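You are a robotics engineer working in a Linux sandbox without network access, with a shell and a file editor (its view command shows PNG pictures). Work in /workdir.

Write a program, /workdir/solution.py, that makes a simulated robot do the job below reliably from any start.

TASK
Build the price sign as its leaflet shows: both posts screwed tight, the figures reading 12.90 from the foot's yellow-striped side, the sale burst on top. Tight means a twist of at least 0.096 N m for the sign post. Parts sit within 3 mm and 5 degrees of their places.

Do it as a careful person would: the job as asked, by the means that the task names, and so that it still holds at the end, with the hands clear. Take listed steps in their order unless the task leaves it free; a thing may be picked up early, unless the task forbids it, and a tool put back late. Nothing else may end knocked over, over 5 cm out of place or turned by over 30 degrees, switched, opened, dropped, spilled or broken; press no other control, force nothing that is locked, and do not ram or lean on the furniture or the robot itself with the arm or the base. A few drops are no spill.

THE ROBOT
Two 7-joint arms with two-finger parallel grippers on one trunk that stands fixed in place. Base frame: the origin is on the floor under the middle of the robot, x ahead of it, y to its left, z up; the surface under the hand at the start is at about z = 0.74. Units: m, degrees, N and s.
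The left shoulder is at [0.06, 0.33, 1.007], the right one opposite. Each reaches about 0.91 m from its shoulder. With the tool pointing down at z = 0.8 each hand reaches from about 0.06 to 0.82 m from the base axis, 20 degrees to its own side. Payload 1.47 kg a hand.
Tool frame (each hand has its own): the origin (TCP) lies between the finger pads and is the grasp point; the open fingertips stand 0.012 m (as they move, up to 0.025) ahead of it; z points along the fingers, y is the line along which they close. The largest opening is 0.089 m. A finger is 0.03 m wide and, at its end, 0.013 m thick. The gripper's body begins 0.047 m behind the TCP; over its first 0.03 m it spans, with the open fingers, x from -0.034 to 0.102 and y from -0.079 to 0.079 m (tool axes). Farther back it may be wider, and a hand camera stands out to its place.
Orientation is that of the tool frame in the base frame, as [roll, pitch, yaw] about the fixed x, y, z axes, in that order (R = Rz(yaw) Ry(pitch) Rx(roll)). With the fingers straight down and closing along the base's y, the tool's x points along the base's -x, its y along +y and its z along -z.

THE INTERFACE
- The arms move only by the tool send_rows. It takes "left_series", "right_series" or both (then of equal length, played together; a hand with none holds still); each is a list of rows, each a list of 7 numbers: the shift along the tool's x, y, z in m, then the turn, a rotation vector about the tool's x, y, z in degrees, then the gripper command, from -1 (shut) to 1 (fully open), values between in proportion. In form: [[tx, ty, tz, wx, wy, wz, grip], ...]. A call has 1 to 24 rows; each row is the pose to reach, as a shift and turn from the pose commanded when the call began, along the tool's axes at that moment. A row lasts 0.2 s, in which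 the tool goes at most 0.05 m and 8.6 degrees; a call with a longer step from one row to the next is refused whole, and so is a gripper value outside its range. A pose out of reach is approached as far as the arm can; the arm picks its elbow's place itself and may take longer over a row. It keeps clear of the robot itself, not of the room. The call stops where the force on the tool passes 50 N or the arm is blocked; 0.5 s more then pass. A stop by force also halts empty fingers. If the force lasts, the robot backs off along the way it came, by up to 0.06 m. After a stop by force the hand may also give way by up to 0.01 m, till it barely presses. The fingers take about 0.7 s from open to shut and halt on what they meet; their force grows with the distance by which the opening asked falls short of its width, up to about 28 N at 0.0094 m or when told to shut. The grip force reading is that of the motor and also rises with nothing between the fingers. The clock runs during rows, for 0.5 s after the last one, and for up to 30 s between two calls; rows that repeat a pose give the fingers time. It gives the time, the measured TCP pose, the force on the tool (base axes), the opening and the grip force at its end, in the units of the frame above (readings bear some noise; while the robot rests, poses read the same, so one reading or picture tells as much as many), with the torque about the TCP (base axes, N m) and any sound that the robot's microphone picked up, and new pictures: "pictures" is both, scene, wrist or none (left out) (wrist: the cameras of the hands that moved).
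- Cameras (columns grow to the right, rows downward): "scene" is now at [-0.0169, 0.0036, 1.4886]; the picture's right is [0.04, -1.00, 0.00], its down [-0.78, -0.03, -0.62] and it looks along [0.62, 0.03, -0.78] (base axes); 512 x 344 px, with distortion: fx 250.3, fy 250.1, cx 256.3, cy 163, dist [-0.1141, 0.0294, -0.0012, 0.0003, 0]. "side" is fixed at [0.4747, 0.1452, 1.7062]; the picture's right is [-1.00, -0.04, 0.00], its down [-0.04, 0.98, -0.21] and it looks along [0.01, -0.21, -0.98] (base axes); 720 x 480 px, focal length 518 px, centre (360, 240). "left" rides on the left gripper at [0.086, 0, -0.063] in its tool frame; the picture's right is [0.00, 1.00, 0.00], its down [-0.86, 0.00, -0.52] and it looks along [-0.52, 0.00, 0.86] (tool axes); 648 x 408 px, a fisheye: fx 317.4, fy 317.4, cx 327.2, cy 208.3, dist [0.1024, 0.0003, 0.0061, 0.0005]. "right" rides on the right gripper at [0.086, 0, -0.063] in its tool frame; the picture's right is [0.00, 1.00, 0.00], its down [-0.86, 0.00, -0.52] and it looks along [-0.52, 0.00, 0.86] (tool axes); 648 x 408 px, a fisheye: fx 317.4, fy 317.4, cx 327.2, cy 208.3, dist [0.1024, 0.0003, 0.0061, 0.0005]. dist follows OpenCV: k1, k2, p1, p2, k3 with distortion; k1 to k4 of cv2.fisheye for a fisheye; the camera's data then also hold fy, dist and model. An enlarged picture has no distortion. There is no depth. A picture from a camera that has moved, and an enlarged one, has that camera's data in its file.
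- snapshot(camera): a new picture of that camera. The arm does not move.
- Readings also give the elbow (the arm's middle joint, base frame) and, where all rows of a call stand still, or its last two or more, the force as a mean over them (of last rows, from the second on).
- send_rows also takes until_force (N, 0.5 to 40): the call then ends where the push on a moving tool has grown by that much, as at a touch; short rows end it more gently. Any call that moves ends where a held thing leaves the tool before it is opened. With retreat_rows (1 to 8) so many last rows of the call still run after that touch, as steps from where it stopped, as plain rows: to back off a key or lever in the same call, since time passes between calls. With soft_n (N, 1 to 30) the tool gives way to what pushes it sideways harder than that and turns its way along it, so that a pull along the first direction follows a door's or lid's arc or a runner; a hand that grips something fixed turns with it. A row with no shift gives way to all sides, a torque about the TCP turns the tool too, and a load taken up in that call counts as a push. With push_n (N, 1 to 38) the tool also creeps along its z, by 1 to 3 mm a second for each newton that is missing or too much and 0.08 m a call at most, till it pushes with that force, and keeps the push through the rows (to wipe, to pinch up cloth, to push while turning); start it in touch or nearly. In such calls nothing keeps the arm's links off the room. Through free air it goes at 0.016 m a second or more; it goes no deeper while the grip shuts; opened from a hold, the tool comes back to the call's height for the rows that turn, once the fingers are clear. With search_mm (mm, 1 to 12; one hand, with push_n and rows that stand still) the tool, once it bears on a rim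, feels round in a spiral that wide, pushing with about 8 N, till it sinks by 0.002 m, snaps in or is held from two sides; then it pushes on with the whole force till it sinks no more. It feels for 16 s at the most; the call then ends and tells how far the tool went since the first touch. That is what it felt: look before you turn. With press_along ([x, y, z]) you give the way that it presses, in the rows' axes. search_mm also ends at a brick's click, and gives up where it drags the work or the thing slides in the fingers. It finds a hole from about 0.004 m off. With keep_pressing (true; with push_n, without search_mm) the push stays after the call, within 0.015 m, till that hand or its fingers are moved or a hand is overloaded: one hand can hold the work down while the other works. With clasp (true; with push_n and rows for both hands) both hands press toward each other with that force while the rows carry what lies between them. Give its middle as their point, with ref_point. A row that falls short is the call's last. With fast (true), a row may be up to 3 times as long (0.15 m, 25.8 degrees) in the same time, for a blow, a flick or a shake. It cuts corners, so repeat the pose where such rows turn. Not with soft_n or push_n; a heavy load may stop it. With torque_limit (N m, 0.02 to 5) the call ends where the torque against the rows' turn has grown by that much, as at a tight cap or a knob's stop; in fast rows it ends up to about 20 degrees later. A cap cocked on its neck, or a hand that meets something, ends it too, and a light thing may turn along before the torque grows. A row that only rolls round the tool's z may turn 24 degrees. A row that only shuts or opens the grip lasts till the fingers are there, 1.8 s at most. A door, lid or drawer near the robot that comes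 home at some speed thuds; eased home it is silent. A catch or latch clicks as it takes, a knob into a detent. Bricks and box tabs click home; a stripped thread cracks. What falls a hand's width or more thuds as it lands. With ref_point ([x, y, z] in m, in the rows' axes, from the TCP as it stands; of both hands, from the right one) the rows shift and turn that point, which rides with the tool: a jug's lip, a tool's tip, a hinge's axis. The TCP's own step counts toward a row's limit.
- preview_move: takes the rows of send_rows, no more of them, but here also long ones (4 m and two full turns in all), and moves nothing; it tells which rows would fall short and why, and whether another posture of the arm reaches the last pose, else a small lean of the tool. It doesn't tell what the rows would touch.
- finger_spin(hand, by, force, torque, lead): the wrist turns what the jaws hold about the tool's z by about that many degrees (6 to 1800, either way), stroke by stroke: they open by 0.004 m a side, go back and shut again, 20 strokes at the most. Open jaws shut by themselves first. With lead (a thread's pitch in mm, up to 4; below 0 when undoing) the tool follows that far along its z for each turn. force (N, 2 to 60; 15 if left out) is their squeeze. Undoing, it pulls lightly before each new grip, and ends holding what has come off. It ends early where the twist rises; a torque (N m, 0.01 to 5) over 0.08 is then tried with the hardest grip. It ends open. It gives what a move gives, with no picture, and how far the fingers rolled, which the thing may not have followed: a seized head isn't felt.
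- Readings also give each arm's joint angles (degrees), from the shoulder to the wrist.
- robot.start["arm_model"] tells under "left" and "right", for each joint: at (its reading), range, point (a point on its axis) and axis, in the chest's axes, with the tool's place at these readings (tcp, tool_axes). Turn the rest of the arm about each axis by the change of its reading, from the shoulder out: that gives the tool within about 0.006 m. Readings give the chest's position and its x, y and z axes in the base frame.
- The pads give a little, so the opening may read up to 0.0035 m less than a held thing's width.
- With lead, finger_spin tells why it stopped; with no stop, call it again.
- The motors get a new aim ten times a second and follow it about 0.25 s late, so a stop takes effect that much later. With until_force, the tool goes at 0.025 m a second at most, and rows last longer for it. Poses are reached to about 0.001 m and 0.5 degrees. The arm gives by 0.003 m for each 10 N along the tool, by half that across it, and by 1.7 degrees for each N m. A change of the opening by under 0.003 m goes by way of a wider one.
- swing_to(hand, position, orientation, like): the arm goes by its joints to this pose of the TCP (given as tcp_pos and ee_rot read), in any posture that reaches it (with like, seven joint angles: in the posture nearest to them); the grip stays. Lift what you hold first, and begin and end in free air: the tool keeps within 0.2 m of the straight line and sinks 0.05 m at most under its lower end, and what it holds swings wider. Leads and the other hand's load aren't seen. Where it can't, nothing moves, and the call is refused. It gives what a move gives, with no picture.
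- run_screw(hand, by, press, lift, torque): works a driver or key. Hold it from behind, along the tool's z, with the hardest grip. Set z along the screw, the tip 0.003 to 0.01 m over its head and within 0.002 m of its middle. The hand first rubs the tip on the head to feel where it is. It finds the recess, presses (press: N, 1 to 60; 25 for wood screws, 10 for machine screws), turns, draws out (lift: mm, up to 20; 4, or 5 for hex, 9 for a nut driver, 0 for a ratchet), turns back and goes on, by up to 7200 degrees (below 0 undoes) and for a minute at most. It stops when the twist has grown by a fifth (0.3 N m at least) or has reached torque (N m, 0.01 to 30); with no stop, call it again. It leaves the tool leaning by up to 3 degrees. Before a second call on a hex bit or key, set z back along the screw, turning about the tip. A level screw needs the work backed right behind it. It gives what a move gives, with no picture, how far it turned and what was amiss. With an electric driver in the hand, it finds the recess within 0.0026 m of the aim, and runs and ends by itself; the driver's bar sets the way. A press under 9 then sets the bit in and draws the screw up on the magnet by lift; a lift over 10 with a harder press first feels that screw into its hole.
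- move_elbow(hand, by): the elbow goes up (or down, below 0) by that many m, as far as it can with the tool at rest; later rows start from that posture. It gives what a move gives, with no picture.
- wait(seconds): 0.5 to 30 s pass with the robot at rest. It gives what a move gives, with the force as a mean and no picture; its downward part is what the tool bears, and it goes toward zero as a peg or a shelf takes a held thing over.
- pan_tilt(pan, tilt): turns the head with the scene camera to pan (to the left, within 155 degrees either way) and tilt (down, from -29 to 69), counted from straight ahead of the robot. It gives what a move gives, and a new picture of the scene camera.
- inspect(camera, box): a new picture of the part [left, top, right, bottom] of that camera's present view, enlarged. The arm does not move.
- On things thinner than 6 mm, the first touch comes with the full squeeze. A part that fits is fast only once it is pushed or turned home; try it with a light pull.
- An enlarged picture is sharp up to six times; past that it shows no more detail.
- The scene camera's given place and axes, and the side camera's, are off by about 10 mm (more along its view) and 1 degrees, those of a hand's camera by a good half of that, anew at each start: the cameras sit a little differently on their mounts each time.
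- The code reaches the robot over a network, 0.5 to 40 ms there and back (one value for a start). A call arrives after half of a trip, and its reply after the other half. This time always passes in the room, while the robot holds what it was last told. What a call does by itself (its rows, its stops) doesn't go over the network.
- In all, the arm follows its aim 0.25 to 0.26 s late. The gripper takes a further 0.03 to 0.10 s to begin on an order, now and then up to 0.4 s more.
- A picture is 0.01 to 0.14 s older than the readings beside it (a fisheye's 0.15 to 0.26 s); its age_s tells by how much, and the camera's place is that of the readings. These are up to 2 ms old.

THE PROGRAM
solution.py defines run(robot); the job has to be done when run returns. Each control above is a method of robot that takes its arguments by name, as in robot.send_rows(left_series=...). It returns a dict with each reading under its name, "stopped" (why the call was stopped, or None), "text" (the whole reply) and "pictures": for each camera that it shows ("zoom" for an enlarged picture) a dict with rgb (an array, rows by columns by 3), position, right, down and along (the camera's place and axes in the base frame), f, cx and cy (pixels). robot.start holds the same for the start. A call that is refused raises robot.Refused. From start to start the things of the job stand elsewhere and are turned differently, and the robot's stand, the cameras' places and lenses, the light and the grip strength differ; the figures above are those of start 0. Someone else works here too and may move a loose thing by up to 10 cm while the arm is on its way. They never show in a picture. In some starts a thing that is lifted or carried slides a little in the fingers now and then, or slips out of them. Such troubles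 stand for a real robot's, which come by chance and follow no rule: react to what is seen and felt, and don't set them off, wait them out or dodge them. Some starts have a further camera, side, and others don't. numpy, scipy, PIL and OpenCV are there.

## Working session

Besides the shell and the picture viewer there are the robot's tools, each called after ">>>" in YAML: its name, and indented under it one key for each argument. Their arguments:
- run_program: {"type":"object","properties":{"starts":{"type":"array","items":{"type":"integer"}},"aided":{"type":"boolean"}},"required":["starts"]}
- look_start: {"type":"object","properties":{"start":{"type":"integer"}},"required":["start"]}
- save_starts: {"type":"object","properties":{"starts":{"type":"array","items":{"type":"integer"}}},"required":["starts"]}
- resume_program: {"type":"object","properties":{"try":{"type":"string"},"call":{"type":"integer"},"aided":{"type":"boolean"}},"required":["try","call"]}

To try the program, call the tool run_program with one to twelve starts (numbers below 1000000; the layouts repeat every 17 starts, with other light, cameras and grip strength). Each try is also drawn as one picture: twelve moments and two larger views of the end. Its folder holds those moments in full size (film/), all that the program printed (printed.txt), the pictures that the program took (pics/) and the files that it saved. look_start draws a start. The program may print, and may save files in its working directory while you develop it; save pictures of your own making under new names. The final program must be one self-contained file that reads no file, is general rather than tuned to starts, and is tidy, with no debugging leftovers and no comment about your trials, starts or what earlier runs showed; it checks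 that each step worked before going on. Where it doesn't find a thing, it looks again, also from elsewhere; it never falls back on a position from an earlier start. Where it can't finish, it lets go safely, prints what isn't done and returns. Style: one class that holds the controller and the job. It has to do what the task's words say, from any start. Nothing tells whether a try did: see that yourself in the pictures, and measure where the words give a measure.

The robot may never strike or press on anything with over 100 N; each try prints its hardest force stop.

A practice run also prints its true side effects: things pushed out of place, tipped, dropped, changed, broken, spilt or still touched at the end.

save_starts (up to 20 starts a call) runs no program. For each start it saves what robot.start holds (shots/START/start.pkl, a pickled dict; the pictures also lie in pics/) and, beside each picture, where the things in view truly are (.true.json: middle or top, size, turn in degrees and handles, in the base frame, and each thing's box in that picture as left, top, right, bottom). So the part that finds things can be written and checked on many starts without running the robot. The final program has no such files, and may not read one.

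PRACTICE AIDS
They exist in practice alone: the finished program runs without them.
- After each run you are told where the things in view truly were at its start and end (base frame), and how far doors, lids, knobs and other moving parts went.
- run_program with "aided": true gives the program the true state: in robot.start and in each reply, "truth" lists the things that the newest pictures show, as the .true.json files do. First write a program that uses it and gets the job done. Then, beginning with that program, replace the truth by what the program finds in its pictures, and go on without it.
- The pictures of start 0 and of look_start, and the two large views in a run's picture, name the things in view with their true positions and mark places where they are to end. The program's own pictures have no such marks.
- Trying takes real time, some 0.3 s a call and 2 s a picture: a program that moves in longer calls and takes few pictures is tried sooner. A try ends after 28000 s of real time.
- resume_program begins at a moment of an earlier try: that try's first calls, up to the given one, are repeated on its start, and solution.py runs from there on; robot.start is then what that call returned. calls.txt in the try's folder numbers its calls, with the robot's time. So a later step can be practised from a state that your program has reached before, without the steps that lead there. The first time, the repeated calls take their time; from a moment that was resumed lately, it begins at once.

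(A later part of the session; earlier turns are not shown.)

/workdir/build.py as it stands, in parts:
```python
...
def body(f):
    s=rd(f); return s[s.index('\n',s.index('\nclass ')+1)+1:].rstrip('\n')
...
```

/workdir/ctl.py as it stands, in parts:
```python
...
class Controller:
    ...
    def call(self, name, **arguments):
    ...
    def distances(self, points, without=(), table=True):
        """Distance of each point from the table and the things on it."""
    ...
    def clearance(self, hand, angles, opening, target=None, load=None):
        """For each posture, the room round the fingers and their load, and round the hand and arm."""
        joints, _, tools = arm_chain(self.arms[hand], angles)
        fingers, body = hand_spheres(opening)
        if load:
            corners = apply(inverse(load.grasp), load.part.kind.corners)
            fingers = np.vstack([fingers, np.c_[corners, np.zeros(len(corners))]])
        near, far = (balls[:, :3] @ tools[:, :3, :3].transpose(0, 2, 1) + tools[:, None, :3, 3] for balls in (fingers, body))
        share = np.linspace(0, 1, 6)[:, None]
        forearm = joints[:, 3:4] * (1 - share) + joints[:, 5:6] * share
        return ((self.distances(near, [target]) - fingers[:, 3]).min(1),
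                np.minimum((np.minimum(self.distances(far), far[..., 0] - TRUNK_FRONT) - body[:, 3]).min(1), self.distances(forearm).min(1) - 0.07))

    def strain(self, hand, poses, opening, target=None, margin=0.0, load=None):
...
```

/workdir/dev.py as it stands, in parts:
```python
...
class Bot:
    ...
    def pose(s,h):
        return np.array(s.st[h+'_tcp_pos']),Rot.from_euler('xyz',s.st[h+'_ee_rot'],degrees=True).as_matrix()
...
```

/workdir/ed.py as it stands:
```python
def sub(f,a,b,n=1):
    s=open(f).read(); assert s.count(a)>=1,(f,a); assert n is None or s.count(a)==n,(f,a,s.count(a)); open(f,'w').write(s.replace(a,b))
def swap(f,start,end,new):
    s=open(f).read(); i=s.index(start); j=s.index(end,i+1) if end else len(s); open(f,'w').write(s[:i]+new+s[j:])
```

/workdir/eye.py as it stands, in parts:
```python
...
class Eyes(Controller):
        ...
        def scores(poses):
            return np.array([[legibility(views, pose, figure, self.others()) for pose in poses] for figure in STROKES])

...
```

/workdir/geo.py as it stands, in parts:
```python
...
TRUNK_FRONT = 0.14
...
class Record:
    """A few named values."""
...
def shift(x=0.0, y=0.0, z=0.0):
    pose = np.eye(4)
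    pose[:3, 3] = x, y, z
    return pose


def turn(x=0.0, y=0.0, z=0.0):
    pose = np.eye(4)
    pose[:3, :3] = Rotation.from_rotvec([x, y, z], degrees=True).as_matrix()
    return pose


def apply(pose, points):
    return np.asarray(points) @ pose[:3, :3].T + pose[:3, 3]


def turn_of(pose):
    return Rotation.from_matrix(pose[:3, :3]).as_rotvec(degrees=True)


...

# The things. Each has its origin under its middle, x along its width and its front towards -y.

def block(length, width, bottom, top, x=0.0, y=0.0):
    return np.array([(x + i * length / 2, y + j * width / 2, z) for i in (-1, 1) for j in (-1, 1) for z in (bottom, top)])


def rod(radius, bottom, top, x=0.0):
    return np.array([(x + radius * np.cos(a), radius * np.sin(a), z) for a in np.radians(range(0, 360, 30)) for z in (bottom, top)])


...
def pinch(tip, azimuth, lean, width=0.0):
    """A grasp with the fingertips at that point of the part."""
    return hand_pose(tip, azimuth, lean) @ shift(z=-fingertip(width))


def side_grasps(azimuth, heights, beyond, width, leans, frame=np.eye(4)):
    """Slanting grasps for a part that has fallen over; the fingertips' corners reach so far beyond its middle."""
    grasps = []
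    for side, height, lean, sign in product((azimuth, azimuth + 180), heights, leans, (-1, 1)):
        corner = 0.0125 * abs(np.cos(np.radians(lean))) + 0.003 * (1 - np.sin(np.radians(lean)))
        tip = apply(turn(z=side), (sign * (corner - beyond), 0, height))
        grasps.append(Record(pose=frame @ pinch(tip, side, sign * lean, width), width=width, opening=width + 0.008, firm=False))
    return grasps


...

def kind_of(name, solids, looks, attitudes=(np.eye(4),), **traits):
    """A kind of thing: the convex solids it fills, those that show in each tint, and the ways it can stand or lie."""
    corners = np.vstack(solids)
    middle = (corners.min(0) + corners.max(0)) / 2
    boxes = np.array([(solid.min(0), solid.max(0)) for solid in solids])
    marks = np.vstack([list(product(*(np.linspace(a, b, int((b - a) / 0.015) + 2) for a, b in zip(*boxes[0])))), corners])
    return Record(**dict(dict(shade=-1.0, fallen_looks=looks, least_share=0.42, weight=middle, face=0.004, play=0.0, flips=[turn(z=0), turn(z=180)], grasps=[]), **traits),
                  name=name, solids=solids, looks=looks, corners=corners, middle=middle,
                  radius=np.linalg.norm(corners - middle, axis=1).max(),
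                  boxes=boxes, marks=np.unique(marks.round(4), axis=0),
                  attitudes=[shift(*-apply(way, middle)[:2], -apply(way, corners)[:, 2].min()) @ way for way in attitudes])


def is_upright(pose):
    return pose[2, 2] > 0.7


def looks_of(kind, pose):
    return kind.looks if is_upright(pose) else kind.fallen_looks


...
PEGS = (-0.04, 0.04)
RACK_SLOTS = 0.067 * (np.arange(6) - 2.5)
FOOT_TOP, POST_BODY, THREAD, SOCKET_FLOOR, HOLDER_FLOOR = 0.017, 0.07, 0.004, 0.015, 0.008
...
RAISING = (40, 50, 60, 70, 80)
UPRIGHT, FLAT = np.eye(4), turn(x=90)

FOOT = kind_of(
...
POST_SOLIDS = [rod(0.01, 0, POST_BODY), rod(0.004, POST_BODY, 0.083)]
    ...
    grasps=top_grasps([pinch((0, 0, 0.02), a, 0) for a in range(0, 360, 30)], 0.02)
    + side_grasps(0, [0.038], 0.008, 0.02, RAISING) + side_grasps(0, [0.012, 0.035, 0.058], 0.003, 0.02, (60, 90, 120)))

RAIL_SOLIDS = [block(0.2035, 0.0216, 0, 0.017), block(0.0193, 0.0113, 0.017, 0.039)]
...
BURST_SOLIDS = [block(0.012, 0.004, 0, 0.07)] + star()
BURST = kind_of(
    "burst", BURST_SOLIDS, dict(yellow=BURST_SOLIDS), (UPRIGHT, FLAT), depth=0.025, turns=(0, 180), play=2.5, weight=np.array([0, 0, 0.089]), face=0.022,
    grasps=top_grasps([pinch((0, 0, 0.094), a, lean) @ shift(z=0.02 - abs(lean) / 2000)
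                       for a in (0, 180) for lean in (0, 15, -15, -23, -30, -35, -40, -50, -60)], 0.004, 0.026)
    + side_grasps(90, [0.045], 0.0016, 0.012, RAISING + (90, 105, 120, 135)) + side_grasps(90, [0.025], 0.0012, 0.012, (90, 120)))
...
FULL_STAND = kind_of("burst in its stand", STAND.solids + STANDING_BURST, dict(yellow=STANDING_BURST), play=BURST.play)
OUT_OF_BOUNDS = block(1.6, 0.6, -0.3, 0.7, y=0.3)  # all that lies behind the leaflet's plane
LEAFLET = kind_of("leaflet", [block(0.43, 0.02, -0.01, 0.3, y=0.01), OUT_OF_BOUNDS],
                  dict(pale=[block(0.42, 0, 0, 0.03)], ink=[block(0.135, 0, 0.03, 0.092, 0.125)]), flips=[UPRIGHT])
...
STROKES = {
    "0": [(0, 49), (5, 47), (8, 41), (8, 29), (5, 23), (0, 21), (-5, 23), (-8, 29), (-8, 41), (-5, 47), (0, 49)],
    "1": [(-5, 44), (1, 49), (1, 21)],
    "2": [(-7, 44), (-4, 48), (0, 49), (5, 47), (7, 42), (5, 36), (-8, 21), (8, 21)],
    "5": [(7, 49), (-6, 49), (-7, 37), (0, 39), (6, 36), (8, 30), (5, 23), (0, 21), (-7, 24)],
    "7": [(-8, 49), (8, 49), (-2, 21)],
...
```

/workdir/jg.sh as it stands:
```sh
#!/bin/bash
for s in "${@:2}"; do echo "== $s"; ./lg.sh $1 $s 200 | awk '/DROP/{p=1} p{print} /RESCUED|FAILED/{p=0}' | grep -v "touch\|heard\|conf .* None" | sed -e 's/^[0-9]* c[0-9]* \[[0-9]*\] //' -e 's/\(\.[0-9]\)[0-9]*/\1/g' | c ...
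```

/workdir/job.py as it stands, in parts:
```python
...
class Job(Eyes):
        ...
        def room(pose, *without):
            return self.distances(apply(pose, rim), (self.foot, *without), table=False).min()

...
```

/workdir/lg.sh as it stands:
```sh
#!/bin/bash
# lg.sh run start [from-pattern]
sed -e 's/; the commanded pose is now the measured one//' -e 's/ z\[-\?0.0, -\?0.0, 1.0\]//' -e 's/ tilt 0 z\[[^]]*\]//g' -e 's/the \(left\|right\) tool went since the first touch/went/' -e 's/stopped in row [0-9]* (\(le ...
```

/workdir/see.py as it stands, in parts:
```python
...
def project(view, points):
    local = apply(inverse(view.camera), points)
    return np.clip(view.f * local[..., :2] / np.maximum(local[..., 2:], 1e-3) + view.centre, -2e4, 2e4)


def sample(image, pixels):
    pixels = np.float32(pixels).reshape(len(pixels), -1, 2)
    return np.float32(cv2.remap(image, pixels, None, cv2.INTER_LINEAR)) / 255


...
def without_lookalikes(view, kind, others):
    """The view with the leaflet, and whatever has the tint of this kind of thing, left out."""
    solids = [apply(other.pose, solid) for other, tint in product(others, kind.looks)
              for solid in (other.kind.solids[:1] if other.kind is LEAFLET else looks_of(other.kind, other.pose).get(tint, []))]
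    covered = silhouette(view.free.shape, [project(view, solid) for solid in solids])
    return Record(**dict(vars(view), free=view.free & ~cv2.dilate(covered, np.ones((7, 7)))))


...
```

```bash
cd /workdir; ./jg.sh 30 86 94 | grep -v "route (" | cut -c1-170 | head -120
```

```text
== 86
DROP tile0 [730.2 104.2 906.8] yaw -0.8 z[0.0, -0.0, 1.0]
MISHAP the tile slipped out of the fingers
likely tile0 [(0.4, [541, 362, 784]), (0.4, [795, 450, 742])]
exam 38 tile0 l False 3 share 0.0 [541. 362. 756.] yaw 37.5 | err [ 9.1 320.7 -86. ] 44.5 <<<<<
exam 39 tile0 l False 3 share 0.0 [771.3 436. 742.2] yaw 120.0 z[0.0, 1.0, 0.0] | err [ 66.5 348. -127.8] 127.0 <<<<<
exam 40 tile0 l True 3 share 0.8 [729. 102.8 842. ] yaw -7.2 z[-0.0, 0.0, 1.0] | err [-0.1 0.6 0. ] -0.2
exam 41 foot l True 2 share 0.9 [651.7 111.1 740. ] yaw -7.3 | err [-0.2 -0.9 0.5] -0.3
exam 42 rail l True 2 share 0.9 [651.4 112. 827. ] yaw -7.1 | err [ 0.4 0. -0.5] -0.1
PLACED rail
exam 43 tile1 l True 2 share 0.8 [573.8 121.2 842. ] yaw -7.1 | err [-0.2 0.3 0. ] -0.1
PLACED tile1
exam 44 tile2 l True 2 share 0.8 [617.2 116. 842. ] yaw -7.1 | err [0.2 0.1 0. ] -0.1
PLACED tile2
exam 45 tile9 l True 2 share 0.8 [684.5 108. 842. ] yaw -7.1 z[-0.0, 0.0, 1.0] | err [ 0.3 0.4 -0.1] -0.1 tilt 4 z[0.8, 0.8]
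PLACED tile9
exam 46 tile0 l True 2 share 0.7 [728.7 102.4 842. ] yaw -7.1 | err [-0.3 0.2 -0. ] -0.1
PLACED tile0
exam 47 burst l True 2 share 0.9 [853.7 -30.6 748. ] yaw 135.0 z[0.0, 0.0, 1.0] | err [-0.2 -0.6 0.4] -0.0 tilt 2 z[0.7, 0.8]
TAKE burst left cost 4.3 final firm lean 50
DROP burst [695.1 130.1 921.3] yaw 158.7 z[0.0, -0.3, 0.9]
MISHAP the burst slipped out of the fingers
likely burst []
exam 48 burst l False 3 share 0.0 [702.2 125.8 740.8] yaw 160.8 z[-0.0, -0.3, 0.9] | err [-607.1 82.7 799.2] -61.2 tilt 90 z[0.0, 0.0] <<<<<
likely burst []
likely burst []
likely burst []
likely burst []
likely burst []
likely burst []
likely burst []
likely burst []
likely burst []
likely burst []
likely burst []
likely burst []
likely burst []
likely burst []
likely burst []
likely burst []
likely burst []
likely burst []
likely burst []
END ['burst']
== 94
DROP tile1 [470.2 -32.3 906.8] yaw 62.1 z[0.0, 0.0, 1.0]
MISHAP the tile slipped out of the fingers
likely tile1 [(0.5, [656, 376, 758]), (0.4, [628, 360, 784])]
exam 24 tile1 l False 3 share 0.0 [634.3 358.5 758. ] yaw 37.5 z[-1.0, 0.0, 0.0] | err [330.5 904.5 740. ] -126.5 tilt 90 z[0.0, 0.0] <<<<<
exam 25 tile1 l False 3 share 0.0 [628.5 359.5 756. ] yaw 37.5 | err [780.9 520.7 766. ] -126.5 tilt 90 z[0.0, 0.0] <<<<<
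exam 26 tile1 l False 3 share 0.0 [471.9 -36.1 740.8] yaw 67.2 z[-0.0, 0.0, 1.0] | err [512.2 55.9 750.8] -96.8 tilt 90 z[0.0, 0.0] <<<<<
likely tile1 [(0.4, [387, -136, 758]), (0.4, [444, -179, 774])]
exam 27 tile1 r False 3 share 0.0 [ 367.2 -116.7 758.2] yaw 45.0 z[0.0, 1.0, 0.0] | err [ 61. 392.5 740.2] -119.0 tilt 90 z[0.0, 0.0] <<<<<
exam 28 tile1 r False 3 share 0.0 [ 463.8 -198.8 774. ] yaw 135.0 z[-1.0, 0.0, 0.0] | err [118. 350. 756.] -29.0 tilt 90 z[0.0, 0.0] <<<<<
likely tile1 [(0.5, [384, 209, 742]), (0.3, [355, 156, 758])]
exam 29 tile1 l False 3 share 0.0 [364.2 189.2 742.2] yaw 135.0 z[0.0, 1.0, 0.0] | err [ 58. 738. 724.2] -29.0 tilt 90 z[0.0, 0.0] <<<<<
exam 30 tile1 l False 3 share 0.0 [335.2 136.2 758.2] yaw 135.0 z[0.0, 1.0, 0.0] | err [ 29. 685. 740.2] -29.0 tilt 90 z[0.0, 0.0] <<<<<
likely tile1 [(0.3, [503, -226, 758])]
exam 31 tile1 r False 3 share 0.1 [ 483.7 -206.7 758.2] yaw 45.0 z[0.0, 1.0, 0.0] | err [177.5 302.5 740.2] -119.0 tilt 90 z[0.0, 0.0] <<<<<
likely tile1 [(0.5, [271, 13, 758]), (0.5, [294, -109, 774])]
exam 32 tile1 r False 3 share 0.1 [290.8 -6.8 758. ] yaw 135.0 z[-1.0, 0.0, 0.0] | err [-55. 542. 740.] -29.0 tilt 90 z[0.0, 0.0] <<<<<
exam 33 tile1 r False 3 share 0.0 [ 293.5 -137. 774. ] yaw 90.0 z[-1.0, 0.0, 0.0] | err [-32.5 420. 756. ] -74.0 tilt 90 z[0.0, 0.0] <<<<<
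likely tile1 []
likely tile1 [(0.5, [356, -196, 774]), (0.5, [390, -194, 784])]
exam 34 tile1 r False 3 share 0.0 [ 355.5 -223.5 774. ] yaw 90.0 z[-1.0, 0.0, 0.0] | err [ 29.5 333.5 756. ] -74.0 tilt 90 z[0.0, 0.0] <<<<<
exam 35 tile1 r False 3 share 0.0 [ 390. -194.5 756. ] yaw 90.0 | err [334.5 -64. 766. ] -74.0 tilt 90 z[0.0, 0.0] <<<<<
likely tile1 [(0.5, [265, 11, 768]), (0.5, [246, 149, 768])]
exam 36 tile1 l False 3 share 0.0 [265. 11. 740.] yaw 135.0 | err [ 425. -338.7 750. ] -29.0 tilt 90 z[0.0, 0.0] <<<<<
exam 37 tile1 l False 3 share 0.0 [245.5 148.5 740. ] yaw 7.5 | err [ 8.6 682.2 750. ] -156.5 tilt 90 z[0.0, 0.0] <<<<<
likely tile1 [(0.3, [490, -261, 774])]
exam 38 tile1 r False 3 share 0.0 [ 509.8 -280.8 774. ] yaw 135.0 z[-1.0, 0.0, 0.0] | err [164. 268. 756.] -29.0 tilt 90 z[0.0, 0.0] <<<<<
likely tile1 [(0.4, [394, 248, 758]), (0.4, [358, 148, 758])]
exam 39 tile1 l False 3 share 0.0 [374.2 228.2 758. ] yaw 45.0 z[-1.0, 0.0, 0.0] | err [ 68. 777. 740.] -119.0 tilt 90 z[0.0, 0.0] <<<<<
exam 40 tile1 l False 3 share 0.1 [338.2 128.2 758. ] yaw 45.0 z[-1.0, 0.0, 0.0] | err [ 32. 677. 740.] -119.0 tilt 90 z[0.0, 0.0] <<<<<
likely tile1 []
likely tile1 [(0.5, [683, 372, 758]), (0.4, [649, 376, 774])]
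exam 41 tile1 l False 3 share 0.0 [666.5 393.7 758.2] yaw 37.5 z[0.0, 1.0, 0.0] | err [357.5 900.5 740.2] -126.5 tilt 90 z[0.0, 0.0] <<<<<
exam 42 tile1 l False 3 share 0.0 [627.3 359. 774. ] yaw 37.5 z[-1.0, 0.0, 0.0] | err [323.5 905. 756. ] -126.5 tilt 90 z[0.0, 0.0] <<<<<
likely tile1 []
likely tile1 [(0.3, [648, -367, 758])]
exam 43 tile1 r False 3 share 0.0 [ 634.5 -342.8 758.2] yaw 30.0 z[0.0, 1.0, 0.0] | err [322.5 162. 740.2] -134.0 tilt 90 z[0.0, 0.0] <<<<<
likely tile1 []
likely tile1 [(0.4, [541, 368, 758]), (0.4, [499, 334, 774])]
exam 44 tile1 l False 3 share 0.0 [521.2 347.7 758. ] yaw 45.0 z[-1.0, 0.0, 0.0] | err [215. 896.5 740. ] -119.0 tilt 90 z[0.0, 0.0] <<<<<
exam 45 tile1 l False 3 share 0.0 [479.2 314.2 774. ] yaw 45.0 z[-1.0, 0.0, 0.0] | err [173. 863. 756.] -119.0 tilt 90 z[0.0, 0.0] <<<<<
likely tile1 [(0.5, [651, 369, 758]), (0.5, [620, 351, 784])]
exam 46 tile1 l False 3 share 0.0 [629.3 352. 758. ] yaw 37.5 z[-1.0, 0.0, 0.0] | err [325.5 898. 740. ] -126.5 tilt 90 z[0.0, 0.0] <<<<<
exam 47 tile1 l False 3 share 0.0 [620.5 351. 756. ] yaw 37.5 | err [769.4 518.9 766. ] -126.5 tilt 90 z[0.0, 0.0] <<<<<
likely tile1 [(0.4, [1000, -108, 758]), (0.4, [1030, -65, 758])]
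exam 48 tile1 r False 3 share 0.0 [ 980.2 -127.8 758.2] yaw 135.0 z[0.0, 1.0, 0.0] | err [674. 421. 740.2] -29.0 tilt 90 z[0.0, 0.0] <<<<<
exam 49 tile1 l False 1 share 0.0 [1010.7 -84.8 758. ] yaw 45.0 z[-1.0, 0.0, 0.0] | err [704.5 464. 740. ] -119.0 tilt 90 z[0.0, 0.0] <<<<<
likely tile1 [(0.3, [1043, -17, 774])]
exam 50 tile1 r False 0 [1063.3 -36.8 774. ] yaw 135.0 z[-1.0, 0.0, 0.0] | err [717.5 512. 756. ] -29.0 tilt 90 z[0.0, 0.0] <<<<<
likely tile1 []
likely tile1 []
END ['tile1', 'tile2', 'tile9', 'tile0', 'burst']
```

```bash
cd /workdir; mkdir -p old2; cp geo.py see.py ctl.py eye.py job.py old2/; for w in 120 130 140; do echo $w $(cat geo.py see.py ctl.py eye.py job.py | awk -v w=$w 'length>w' | wc -l); done; grep -n '.\{121,\}' geo.py see.py ctl.py | cut -c1-200; python -m pyflakes --version; python -m black --version; python -m pycodestyle --version
```

```text
120 83
130 32
140 13
geo.py:73:    return (np.linalg.norm(poses[:, :3, 3] - pose[:3, 3], axis=1) < distance) & ((poses * pose)[:, :3, :3].sum((1, 2)) > 2.95)
geo.py:163:    return np.array([(x + i * length / 2, y + j * width / 2, z) for i in (-1, 1) for j in (-1, 1) for z in (bottom, top)])
geo.py:167:    return np.array([(x + radius * np.cos(a), radius * np.sin(a), z) for a in np.radians(range(0, 360, 30)) for z in (bottom, top)])
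geo.py:190:        grasps.append(Record(pose=frame @ pinch(tip, side, sign * lean, width), width=width, opening=width + 0.008, firm=False))
geo.py:208:    marks = np.vstack([list(product(*(np.linspace(a, b, int((b - a) / 0.015) + 2) for a, b in zip(*boxes[0])))), corners])
geo.py:209:    return Record(**dict(dict(shade=-1.0, fallen_looks=looks, least_share=0.42, weight=middle, face=0.004, play=0.0, flips=[turn(z=0), turn(z=180)], grasps=[]), **traits),
geo.py:213:                  attitudes=[shift(*-apply(way, middle)[:2], -apply(way, corners)[:, 2].min()) @ way for way in attitudes])
geo.py:245:POST_GLEAM = [rod(0.0079, 0.0005, 0.0695, 0.0032), rod(0.0032, POST_BODY, 0.082, 0.0013)]  # a lying post mirrors the ceiling here
geo.py:255:    "rail", RAIL_SOLIDS, dict(red=RAIL_SOLIDS), (UPRIGHT, FLAT), depth=0.013, turns=(0, 180), weight=np.array([0, 0, 0.01]),
geo.py:263:    "tile", TILE_SOLIDS, dict(pale=TILE_SOLIDS), (UPRIGHT, FLAT, turn(y=90)), depth=0.015, turns=(0,), play=2.0, face=0.013,
geo.py:265:    grasps=top_grasps([pinch((0, 0, 0.0185 + abs(lean) / 4000), a, lean) for a in (0, 180) for lean in (0, 12, -12, 24, -24, -36)], 0.0045)
geo.py:266:    + top_grasps([pinch((0, 0, 0.031), a, lean) @ shift(z=0.006) for a in (0, 180) for lean in (-130, -90, -50, 50, 90, 130)], 0.0045, 0.01, firm=False)
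geo.py:273:    "burst", BURST_SOLIDS, dict(yellow=BURST_SOLIDS), (UPRIGHT, FLAT), depth=0.025, turns=(0, 180), play=2.5, weight=np.array([0, 0, 0.089]), face=0.022,
geo.py:276:    + side_grasps(90, [0.045], 0.0016, 0.012, RAISING + (90, 105, 120, 135)) + side_grasps(90, [0.025], 0.0012, 0.012, (90, 120)))
geo.py:278:RACK = kind_of("tile rack", [block(0.41, 0.03, 0, HOLDER_FLOOR)] + [block(0.044, 0.013, 0, 0.023, x) for x in RACK_SLOTS], {})
geo.py:279:HOLDER = kind_of("post holder", [block(0.13, 0.05, 0, HOLDER_FLOOR)] + [block(0.008, 0.008, 0, 0.02, x) for x in PEGS], {})
geo.py:285:FULL_HOLDER = kind_of("pair of posts", HOLDER.solids + PEGGED_POSTS, dict(pale=[rod(0.01, 0.0776, 0.078, x) for x in PEGS]), least_share=0.56)
geo.py:299:    "9": [(8, 41), (5, 35), (0, 33), (-5, 35), (-8, 41), (-5, 47), (0, 49), (5, 47), (8, 41), (8, 28), (5, 23), (0, 21), (-6, 24)],
see.py:13:    warm, sunny, light = (value + usual - np.median(value[table]) for value, usual in ((warm, 0.22), (sunny, 0.4), (light, 0)))
see.py:43:              for solid in (other.kind.solids[:1] if other.kind is LEAFLET else looks_of(other.kind, other.pose).get(tint, []))]
see.py:86:    share, colour, free = (np.mean([sample(image, line) for line in lines], 0) for image in (view.tints[tint], view.rgb, view.free))
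see.py:114:            slope = np.stack([((project(view, points + step) - pixels) * normals).sum(1) for step in 1e-5 * np.eye(3)], 1) / 1e-5
see.py:161:            step = np.linalg.solve(weighted @ slopes + np.diag(spreads ** -2), weighted @ offsets - total / spreads ** 2)
see.py:173:    """Slides the poses, which differ by turns about the upright, as far as the radius; returns the best (score, pose) pairs."""
see.py:189:                pieces = [(eye + ray * (middle[2] - eye[2]) / np.minimum(ray[:, 2:], -0.01) - middle)[:, :2] / step + half for ray in rays]
see.py:200:        results.append((best[row, column], shift((column - span) * step, (row - span) * step) @ poses[scores[:, row, column].argmax()]))
see.py:208:    ink = cv2.polylines(np.zeros((4 * 37, 4 * 27), np.uint8), [4 * np.int32(STROKES[figure]) - (-54, 66)], False, 255, 18)
ctl.py:14:        self.lenses = {camera: Record(f=picture["f"], centre=np.array([picture["cx"], picture["cy"]]), size=picture["rgb"].shape[1::-1])
ctl.py:79:        """Goes by the joints to the pose, in the posture nearest to the angles; returns why it was stopped, if it was."""
ctl.py:81:        return self.call("swing_to", hand=self.hand, position=pose[:3, 3].tolist(), orientation=orientation, like=angles.tolist())["stopped"]
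ctl.py:84:        """Goes to the goal by the joints, in two halves if the arm finds no way in one; returns whether it got there."""
ctl.py:116:        """Ways to rise, swing over and come down to the goal, the plainest first, each with the room that it leaves to spare."""
ctl.py:120:        for arch, (first, last) in product((0, 0.1, 0.2), sorted(product(starts, ends), key=lambda pair: pair[0].rise + pair[1].rise)):
ctl.py:126:                yield Record(first=first, last=last, swings=[*crest[:bool(arch)], last.pose], spare=self.room(arc).min() - needed)
ctl.py:129:        """Takes the hand to the goal, as high over the things on the table as is needed; returns whether it got there."""
ctl.py:197:        near, far = (balls[:, :3] @ tools[:, :3, :3].transpose(0, 2, 1) + tools[:, None, :3, 3] for balls in (fingers, body))
ctl.py:201:                np.minimum((np.minimum(self.distances(far), far[..., 0] - TRUNK_FRONT) - body[:, 3]).min(1), self.distances(forearm).min(1) - 0.07))
python3.13: No module named pyflakes
python3.13: No module named black
python3.13: No module named pycodestyle
```

```bash
cd /workdir; cat > /tmp/e1.py <<'EOF'
from ed import *
g='geo.py'
sub(g,'''    return (np.linalg.norm(poses[:, :3, 3] - pose[:3, 3], axis=1) < distance) & ((poses * pose)[:, :3, :3].sum((1, 2)) > 2.95)
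''','''    close = np.linalg.norm(poses[:, :3, 3] - pose[:3, 3], axis=1) < distance
    return close & ((poses * pose)[:, :3, :3].sum((1, 2)) > 2.95)
''')
sub(g,'''    return np.array([(x + i * length / 2, y + j * width / 2, z) for i in (-1, 1) for j in (-1, 1) for z in (bottom, top)])
''','''    return np.array(list(product((x - length / 2, x + length / 2), (y - width / 2, y + width / 2), (bottom, top))))
''')
sub(g,'''    return np.array([(x + radius * np.cos(a), radius * np.sin(a), z) for a in np.radians(range(0, 360, 30)) for z in (bottom, top)])
''','''    angles = np.radians(range(0, 360, 30))
    return np.array([(x + radius * np.cos(a), radius * np.sin(a), z) for a in angles for z in (bottom, top)])
''')
sub(g,'''        grasps.append(Record(pose=frame @ pinch(tip, side, sign * lean, width), width=width, opening=width + 0.008, firm=False))
''','''        pose = frame @ pinch(tip, side, sign * lean, width)
        grasps.append(Record(pose=pose, width=width, opening=width + 0.008, firm=False))
''')
swap(g,'def kind_of(','def is_upright','''def kind_of(name, solids, looks, attitudes=(UPRIGHT,), **traits):
    """A kind of thing: the convex solids it fills, those that show in each tint, and the ways it can stand or lie.

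    Its other traits: how deep it sits in a socket (depth), by how many degrees it rocks there (play), the turns with
    which it fits its seat (turns) and that leave its outline the same (flips), the height under which its outline
    is lost in shadow (shade), the share of the outline that has to be seen (least_share), its centre of mass (weight)
    and how far its flat side reaches round that (face)."""
    corners = np.vstack(solids)
    middle = (corners.min(0) + corners.max(0)) / 2
    boxes = np.array([(solid.min(0), solid.max(0)) for solid in solids])
    grid = product(*(np.linspace(low, high, int((high - low) / 0.015) + 2) for low, high in zip(*boxes[0])))
    usual = dict(shade=-1.0, fallen_looks=looks, least_share=0.42, weight=middle, face=0.004, play=0.0,
                 flips=[UPRIGHT, turn(z=180)], grasps=[])
    return Record(
        **{**usual, **traits}, name=name, solids=solids, looks=looks, corners=corners, middle=middle, boxes=boxes,
        radius=np.linalg.norm(corners - middle, axis=1).max(),
        marks=np.unique(np.vstack([list(grid), corners]).round(4), axis=0),
        attitudes=[shift(*-apply(way, middle)[:2], -apply(way, corners)[:, 2].min()) @ way for way in attitudes])


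''')
sub(g,'UPRIGHT, FLAT = np.eye(4), turn(x=90)\n','')
sub(g,'''front towards -y.

def block''','''front towards -y.

UPRIGHT, FLAT = np.eye(4), turn(x=90)


def block''')
sub(g,'frame=np.eye(4)','frame=UPRIGHT')
sub(g,'''POST_GLEAM = [rod(0.0079, 0.0005, 0.0695, 0.0032), rod(0.0032, POST_BODY, 0.082, 0.0013)]  # a lying post mirrors the ceiling here
''','''# The part of a lying post that mirrors the ceiling.
POST_GLEAM = [rod(0.0079, 0.0005, 0.0695, 0.0032), rod(0.0032, POST_BODY, 0.082, 0.0013)]
''')
sub(g,'''    + side_grasps(0, [0.038], 0.008, 0.02, RAISING) + side_grasps(0, [0.012, 0.035, 0.058], 0.003, 0.02, (60, 90, 120)))''',
'''    + side_grasps(0, [0.038], 0.008, 0.02, RAISING)
    + side_grasps(0, [0.012, 0.035, 0.058], 0.003, 0.02, (60, 90, 120)))''')
sub(g,'''(UPRIGHT, FLAT), depth=0.013, turns''','''(UPRIGHT, FLAT),
    depth=0.013, turns''')
sub(g,'''turn(y=90)), depth=0.015, turns''','''turn(y=90)),
    depth=0.015, turns''')
sub(g,'''4000), a, lean) for a in (0, 180) for''','''4000), a, lean)
                       for a in (0, 180) for''')
sub(g,'''shift(z=0.006) for a in (0, 180) for''','''shift(z=0.006)
                  for a in (0, 180) for''')
sub(g,'''(UPRIGHT, FLAT), depth=0.025, turns''','''(UPRIGHT, FLAT),
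    depth=0.025, turns''')
sub(g,'''(90, 105, 120, 135)) + side_grasps''','''(90, 105, 120, 135))
    + side_grasps''')
swap(g,'RACK = kind_of("tile rack"','OUT_OF_BOUNDS','''RACK_SOLIDS = [block(0.41, 0.03, 0, HOLDER_FLOOR)] + [block(0.044, 0.013, 0, 0.023, x) for x in RACK_SLOTS]
HOLDER_SOLIDS = [block(0.13, 0.05, 0, HOLDER_FLOOR)] + [block(0.008, 0.008, 0, 0.02, x) for x in PEGS]
STAND_SOLIDS = [block(0.06, 0.04, 0, HOLDER_FLOOR), block(0.026, 0.018, 0, 0.034)]
RACK = kind_of("tile rack", RACK_SOLIDS, {})
HOLDER = kind_of("post holder", HOLDER_SOLIDS, {})
STAND = kind_of("burst stand", STAND_SOLIDS, {})

# The three holders are found by the parts that stand in them.
RACKED_TILES = [block(0.036, 0.0045, 0.02, 0.064, x) for x in RACK_SLOTS]
PEGGED_POSTS = [solid + (x, 0, HOLDER_FLOOR) for solid in POST_SOLIDS for x in PEGS]
POST_SHOULDERS = [rod(0.01, 0.0776, 0.078, x) for x in PEGS]
STANDING_BURST = [solid + (0, 0, HOLDER_FLOOR) for solid in BURST_SOLIDS]
FULL_RACK = kind_of("row of tiles", RACK_SOLIDS + RACKED_TILES, dict(pale=RACKED_TILES))
FULL_HOLDER = kind_of("pair of posts", HOLDER_SOLIDS + PEGGED_POSTS, dict(pale=POST_SHOULDERS), least_share=0.56)
FULL_STAND = kind_of("burst in its stand", STAND_SOLIDS + STANDING_BURST, dict(yellow=STANDING_BURST), play=BURST.play)

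''')
sub(g,'''(8, 41), (8, 28), (5, 23), (0, 21), (-6, 24)],''','''(8, 41),
          (8, 28), (5, 23), (0, 21), (-6, 24)],''')

s='see.py'
sub(s,'''    warm, sunny, light = (value + usual - np.median(value[table]) for value, usual in ((warm, 0.22), (sunny, 0.4), (light, 0)))
''','''    warm, sunny, light = (value + usual - np.median(value[table])
                          for value, usual in ((warm, 0.22), (sunny, 0.4), (light, 0)))
''')
sub(s,'''    solids = [apply(other.pose, solid) for other, tint in product(others, kind.looks)
              for solid in (other.kind.solids[:1] if other.kind is LEAFLET else looks_of(other.kind, other.pose).get(tint, []))]
''','''    solids = []
    for other, tint in product(others, kind.looks):
        shown = other.kind.solids[:1] if other.kind is LEAFLET else looks_of(other.kind, other.pose).get(tint, [])
        solids += [apply(other.pose, solid) for solid in shown]
''')
sub(s,'''    share, colour, free = (np.mean([sample(image, line) for line in lines], 0) for image in''','''    share, colour, free = (np.mean([sample(image, line) for line in lines], 0)
                           for image in''')
sub(s,'''            slope = np.stack([((project(view, points + step) - pixels) * normals).sum(1) for step in 1e-5 * np.eye(3)], 1) / 1e-5
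''','''            moves = [project(view, points + step) - pixels for step in 1e-5 * np.eye(3)]
            slope = np.stack([(move * normals).sum(1) for move in moves], 1) / 1e-5
''')
sub(s,'''            step = np.linalg.solve(weighted @ slopes + np.diag(spreads ** -2), weighted @ offsets - total / spreads ** 2)
''','''            stiffness = weighted @ slopes + np.diag(spreads ** -2)
            step = np.linalg.solve(stiffness, weighted @ offsets - total / spreads ** 2)
''')
sub(s,'''"""Slides the poses, which differ by turns about the upright, as far as the radius; returns the best (score, pose) pairs."""''',
'''"""Slides the poses, which differ by their yaw, as far as the radius; returns the best (score, pose) pairs."""''')
sub(s,'''                pieces = [(eye + ray * (middle[2] - eye[2]) / np.minimum(ray[:, 2:], -0.01) - middle)[:, :2] / step + half for ray in rays]
''','''                hits = [eye + ray * (middle[2] - eye[2]) / np.minimum(ray[:, 2:], -0.01) for ray in rays]
                pieces = [(hit - middle)[:, :2] / step + half for hit in hits]
''')
sub(s,'''        results.append((best[row, column], shift((column - span) * step, (row - span) * step) @ poses[scores[:, row, column].argmax()]))
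''','''        pose = shift((column - span) * step, (row - span) * step) @ poses[scores[:, row, column].argmax()]
        results.append((best[row, column], pose))
''')
sub(s,'''    ink = cv2.polylines(np.zeros((4 * 37, 4 * 27), np.uint8), [4 * np.int32(STROKES[figure]) - (-54, 66)], False, 255, 18)
''','''    stroke = 4 * np.int32(STROKES[figure]) - (-54, 66)
    ink = cv2.polylines(np.zeros((4 * 37, 4 * 27), np.uint8), [stroke], False, 255, 18)
''')

c='ctl.py'
sub(c,'''        self.lenses = {camera: Record(f=picture["f"], centre=np.array([picture["cx"], picture["cy"]]), size=picture["rgb"].shape[1::-1])
                       for camera, picture in robot.start["pictures"].items()}
''','''        self.lenses = {camera: Record(
            f=picture["f"], centre=np.array([picture["cx"], picture["cy"]]), size=picture["rgb"].shape[1::-1])
            for camera, picture in robot.start["pictures"].items()}
''')
sub(c,'''"""Goes by the joints to the pose, in the posture nearest to the angles; returns why it was stopped, if it was."""''',
'''"""Goes by the joints to the pose, in the posture nearest to the angles; returns what stopped it, if anything."""'''.replace('Goes by the joints to the pose, in','Swings to the pose, in'))
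sub(c,'''        return self.call("swing_to", hand=self.hand, position=pose[:3, 3].tolist(), orientation=orientation, like=angles.tolist())["stopped"]
''','''        return self.call("swing_to", hand=self.hand, position=pose[:3, 3].tolist(), orientation=orientation,
                         like=angles.tolist())["stopped"]
''')
sub(c,'''"""Goes to the goal by the joints, in two halves if the arm finds no way in one; returns whether it got there."""''',
'''"""Goes to the goal by the joints, in two halves if need be; returns whether it got there."""''')
sub(c,'''"""Ways to rise, swing over and come down to the goal, the plainest first, each with the room that it leaves to spare."""''',
'''"""Ways to rise, swing over and come down to the goal, the plainest first, with the room that each spares."""''')
sub(c,'''        for arch, (first, last) in product((0, 0.1, 0.2), sorted(product(starts, ends), key=lambda pair: pair[0].rise + pair[1].rise)):
''','''        pairs = sorted(product(starts, ends), key=lambda pair: pair[0].rise + pair[1].rise)
        for arch, (first, last) in product((0, 0.1, 0.2), pairs):
''')
sub(c,'''                yield Record(first=first, last=last, swings=[*crest[:bool(arch)], last.pose], spare=self.room(arc).min() - needed)
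''','''                swings = [*crest[:bool(arch)], last.pose]
                yield Record(first=first, last=last, swings=swings, spare=self.room(arc).min() - needed)
''')
sub(c,'''"""Takes the hand to the goal, as high over the things on the table as is needed; returns whether it got there."""''',
'''"""Takes the hand to the goal, over the things on the table; returns whether it got there."""''')
sub(c,'''        near, far = (balls[:, :3] @ tools[:, :3, :3].transpose(0, 2, 1) + tools[:, None, :3, 3] for balls in (fingers, body))
''','''        near, far = apply_each(tools, fingers[:, :3]), apply_each(tools, body[:, :3])
''')
sub(c,'''        return ((self.distances(near, [target]) - fingers[:, 3]).min(1),
                np.minimum((np.minimum(self.distances(far), far[..., 0] - TRUNK_FRONT) - body[:, 3]).min(1), self.distances(forearm).min(1) - 0.07))
''','''        round_fingers = (self.distances(near, [target]) - fingers[:, 3]).min(1)
        round_hand = (np.minimum(self.distances(far), far[..., 0] - TRUNK_FRONT) - body[:, 3]).min(1)
        return round_fingers, np.minimum(round_hand, self.distances(forearm).min(1) - 0.07)
''')
sub(g,'''def turn_of(pose):''','''def apply_each(poses, points):
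    return points @ poses[:, :3, :3].transpose(0, 2, 1) + poses[:, None, :3, 3]


def turn_of(pose):''')
EOF
PYTHONPATH=. python /tmp/e1.py; grep -n '.\{121,\}' geo.py see.py ctl.py eye.py job.py | cut -c1-200
```

```text
eye.py:10:        self.head[:3, :3] = Rotation.from_matrix(np.transpose([picture[axis] for axis in ("right", "down", "along")])).as_matrix()
eye.py:15:        groups = [fingers[fingers[:, 1] * side > 0] for side in (-1, 1)] + [ball[None] for ball in body if camera != hand or ball[0] < 0.05]
eye.py:35:        view = Record(rgb=rgb, tints=tints(rgb), camera=pose, f=picture["f"], centre=np.array([picture["cx"], picture["cy"]]))
eye.py:50:        costs = self.strain(self.hand, poses, self.reading("gripper_width") if self.load else FULL_OPENING, margin=0.025, load=self.load)
eye.py:62:            index = np.argmin(costs + sum(overlap) + front + np.array([gap(self.tool(), pose)[1] for pose in poses]) / 400)
eye.py:77:        for attitude, height in product(kind.attitudes, (0, 0.016)) if kind.grasps and self.steps else [(kind.attitudes[0], 0)]:
eye.py:79:            poses = [shift(*point[:2], TABLE + height) @ turn(z=a) @ attitude for a in np.arange(0, 360, 360 if round_about else pitch)]
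eye.py:82:                found += search(views, kind, [spot @ turn(z=a * pitch / 2) @ attitude for a in range(-3, 4)], 7 * step, 0.6 * step)
eye.py:110:            if score > least and self.outside(middle) < 0.15 and all(np.linalg.norm(middle - other) > 0.035 for other, _ in chosen):
eye.py:118:        guesses = [guess for spot in spots for guess in self.guesses([self.view("scene", spot, thing.kind.radius + 0.15)], thing, spot, 0.11, 0.0025, 2)]
eye.py:126:            yield from self.likely(thing, [guess for view in views for guess in self.guesses([view], thing, spot, 0.13, 0.0025, 1)], 0.35, 2)
eye.py:132:        for thing, count, distance in ((self.rack, 3, 0.22), (self.rail, 1, 0.3), (self.foot, 1, 0.32), (self.foot, 2, 0.23)):
eye.py:135:        self.mounts[hand] = self.mounts[hand] @ adjust(views, marks[:2], self.others(), ON_TABLE, (80, 80, 60, 40, 24), mount_spread=(7, 7, 7, 0.4, 0.4, 0.4))
eye.py:137:        self.mounts[hand] = self.mounts[hand] @ adjust(views, marks, self.others(), ON_TABLE, (30, 20, 12, 6, 3, 3), mount_spread=(7, 7, 7, 1, 1, 1))
eye.py:171:        self.leaflet, self.rack, self.foot, self.rail, self.stand, self.holder = map(thing, (LEAFLET, FULL_RACK, FOOT, RAIL, FULL_STAND, FULL_HOLDER))
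eye.py:180:            self.mounts["scene"] = self.mounts["scene"] @ adjust([self.overview], chosen, self.others(), (0,) * 6, reaches, mount_spread=(7, 7, 12, 1, 1, 1))
eye.py:219:        """The thing's outline fitted to the views from this start, and set into the place or on the level that it is at."""
eye.py:223:            twin = any(other.kind is kind and np.linalg.norm(middle_of(other) - middle_of(trial)) < 0.012 for other in others)
eye.py:228:            places = [place @ flip for place in self.sockets(thing) for flip in kind.flips if sits(kind, pose, place @ flip)]
eye.py:272:            trials = [self.fit(views, thing, start, (36, 24, 16, 10, 6, 3)) for start in [thing.pose, best.pose] + starts]
eye.py:292:        """Refines the thing's place by a picture from where the hand is; returns how well the picture bears that place out."""
eye.py:302:        """Checks that the thing has stayed in its place; a poor picture will do if a closer look has borne out one like it."""
eye.py:314:        views, trials = [without_lookalikes(self.view(self.hand, middle_of(load.part), kind.radius + 0.04), kind, others)], []
job.py:9:        wood = cv2.morphologyEx(self.overview.tints["wood"], cv2.MORPH_CLOSE, cv2.getStructuringElement(cv2.MORPH_ELLIPSE, (21, 21)))
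job.py:11:        return (sample(wood, project(self.overview, ground)).reshape(points.shape[:-1]) > 0.5) & (self.outside(ground) < 0.068)
job.py:16:        spots = np.array([shift(x, y, TABLE) for x, y in product(np.arange(0.3, 0.8, 0.02), np.arange(-0.36, 0.37, 0.02))])
job.py:17:        spots = spots[(self.distances(spots[:, :3, 3], [part], table=False) > margin + 0.01) & self.bare(spots[:, :3, 3])]
job.py:18:        poses = (spots[:, None] @ np.array([turn(z=yaw_of(self.rack.pose) + a) @ attitude for a in range(0, 360, 30)])).reshape(-1, 4, 4)
job.py:23:        order = np.linalg.norm(poses[:, :3, 3] - part.pose[:3, 3], axis=1) + np.random.default_rng(0).exponential(1.5, len(poses))
job.py:35:        loose = [pose for way in ways for pose in self.table_rests(part, way, 150 if kind is RAIL and is_upright(way) else 36)]
job.py:43:        for (index, hand), (opening, firm) in product(enumerate(HANDS), {(grasp.opening, grasp.firm) for grasp in grasps}):
job.py:44:            chosen = np.array([(grasp.opening, grasp.firm) == (opening, firm) for grasp in grasps]) & (tools[..., 2, 2] < -0.1)
job.py:68:        costs = self.grasp_costs(part, [pose for pose, _ in goals], grasps) + [0 if grasp.firm else np.inf for grasp in grasps]
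job.py:73:            holding = self.grasp_costs(part, poses, grasps) + 2 * np.linalg.norm(poses[:, :3, 3] - part.pose[:3, 3], axis=1)[:, None, None]
job.py:84:        return Record(cost=total.min(), hand=HANDS[hand], grasp=grasps[grasp], take=inverse(part.pose) @ takes[take[:, hand, grasp].argmin()],
job.py:88:        """Poses to which a lying part can be slid in a straight line, on what it lies on or down from that to the table."""
job.py:105:        """Where the fingertips go to move a lying part: on top of it, that far towards its leading edge, or with no lead behind it."""
job.py:122:        costs = np.minimum(takes.min((1, 2)), 60) + 12 / (0.5 + np.isfinite(takes).sum((1, 2))) + 15 * np.linalg.norm(ways, axis=1)
job.py:124:        for lead, way in product((None, 0, 0.5, 1), ways[costs.argsort()[:max(30, np.isfinite(takes).any((1, 2)).sum())]]):
job.py:162:        return max(min(np.linalg.norm((apply(foot_pose, (x, 0, 0)) - arm.points[0])[:2]) for arm in self.arms.values()) for x in STUDS)
job.py:182:                             blocked=blocked, cost=10 * length + 1.5 * blocked + 200 * max(0, self.stretch(pose) - 0.68))
job.py:188:            costs = np.array([self.strain(hand, grips, 0.03) + self.strain(hand, shift(*pull.way) @ grips, 0.008, self.foot)
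job.py:202:        """Comes down on the thing and shuts the fingers on it; grasp_at gives the tool's pose for the thing as it stands."""
job.py:225:        self.load = Record(part=part, grasp=grasp.pose, width=grasp.width, opening=grasp.opening, firm=grasp.firm, misfits=0)
job.py:229:        """Lets the held part down into the place, feeling for the opening if it meets the rim; returns whether it is in."""
job.py:457:            missing = [f"{part.kind.name} {getattr(part, 'figure', '')}".strip() for part in self.steps if not part.placed]
```

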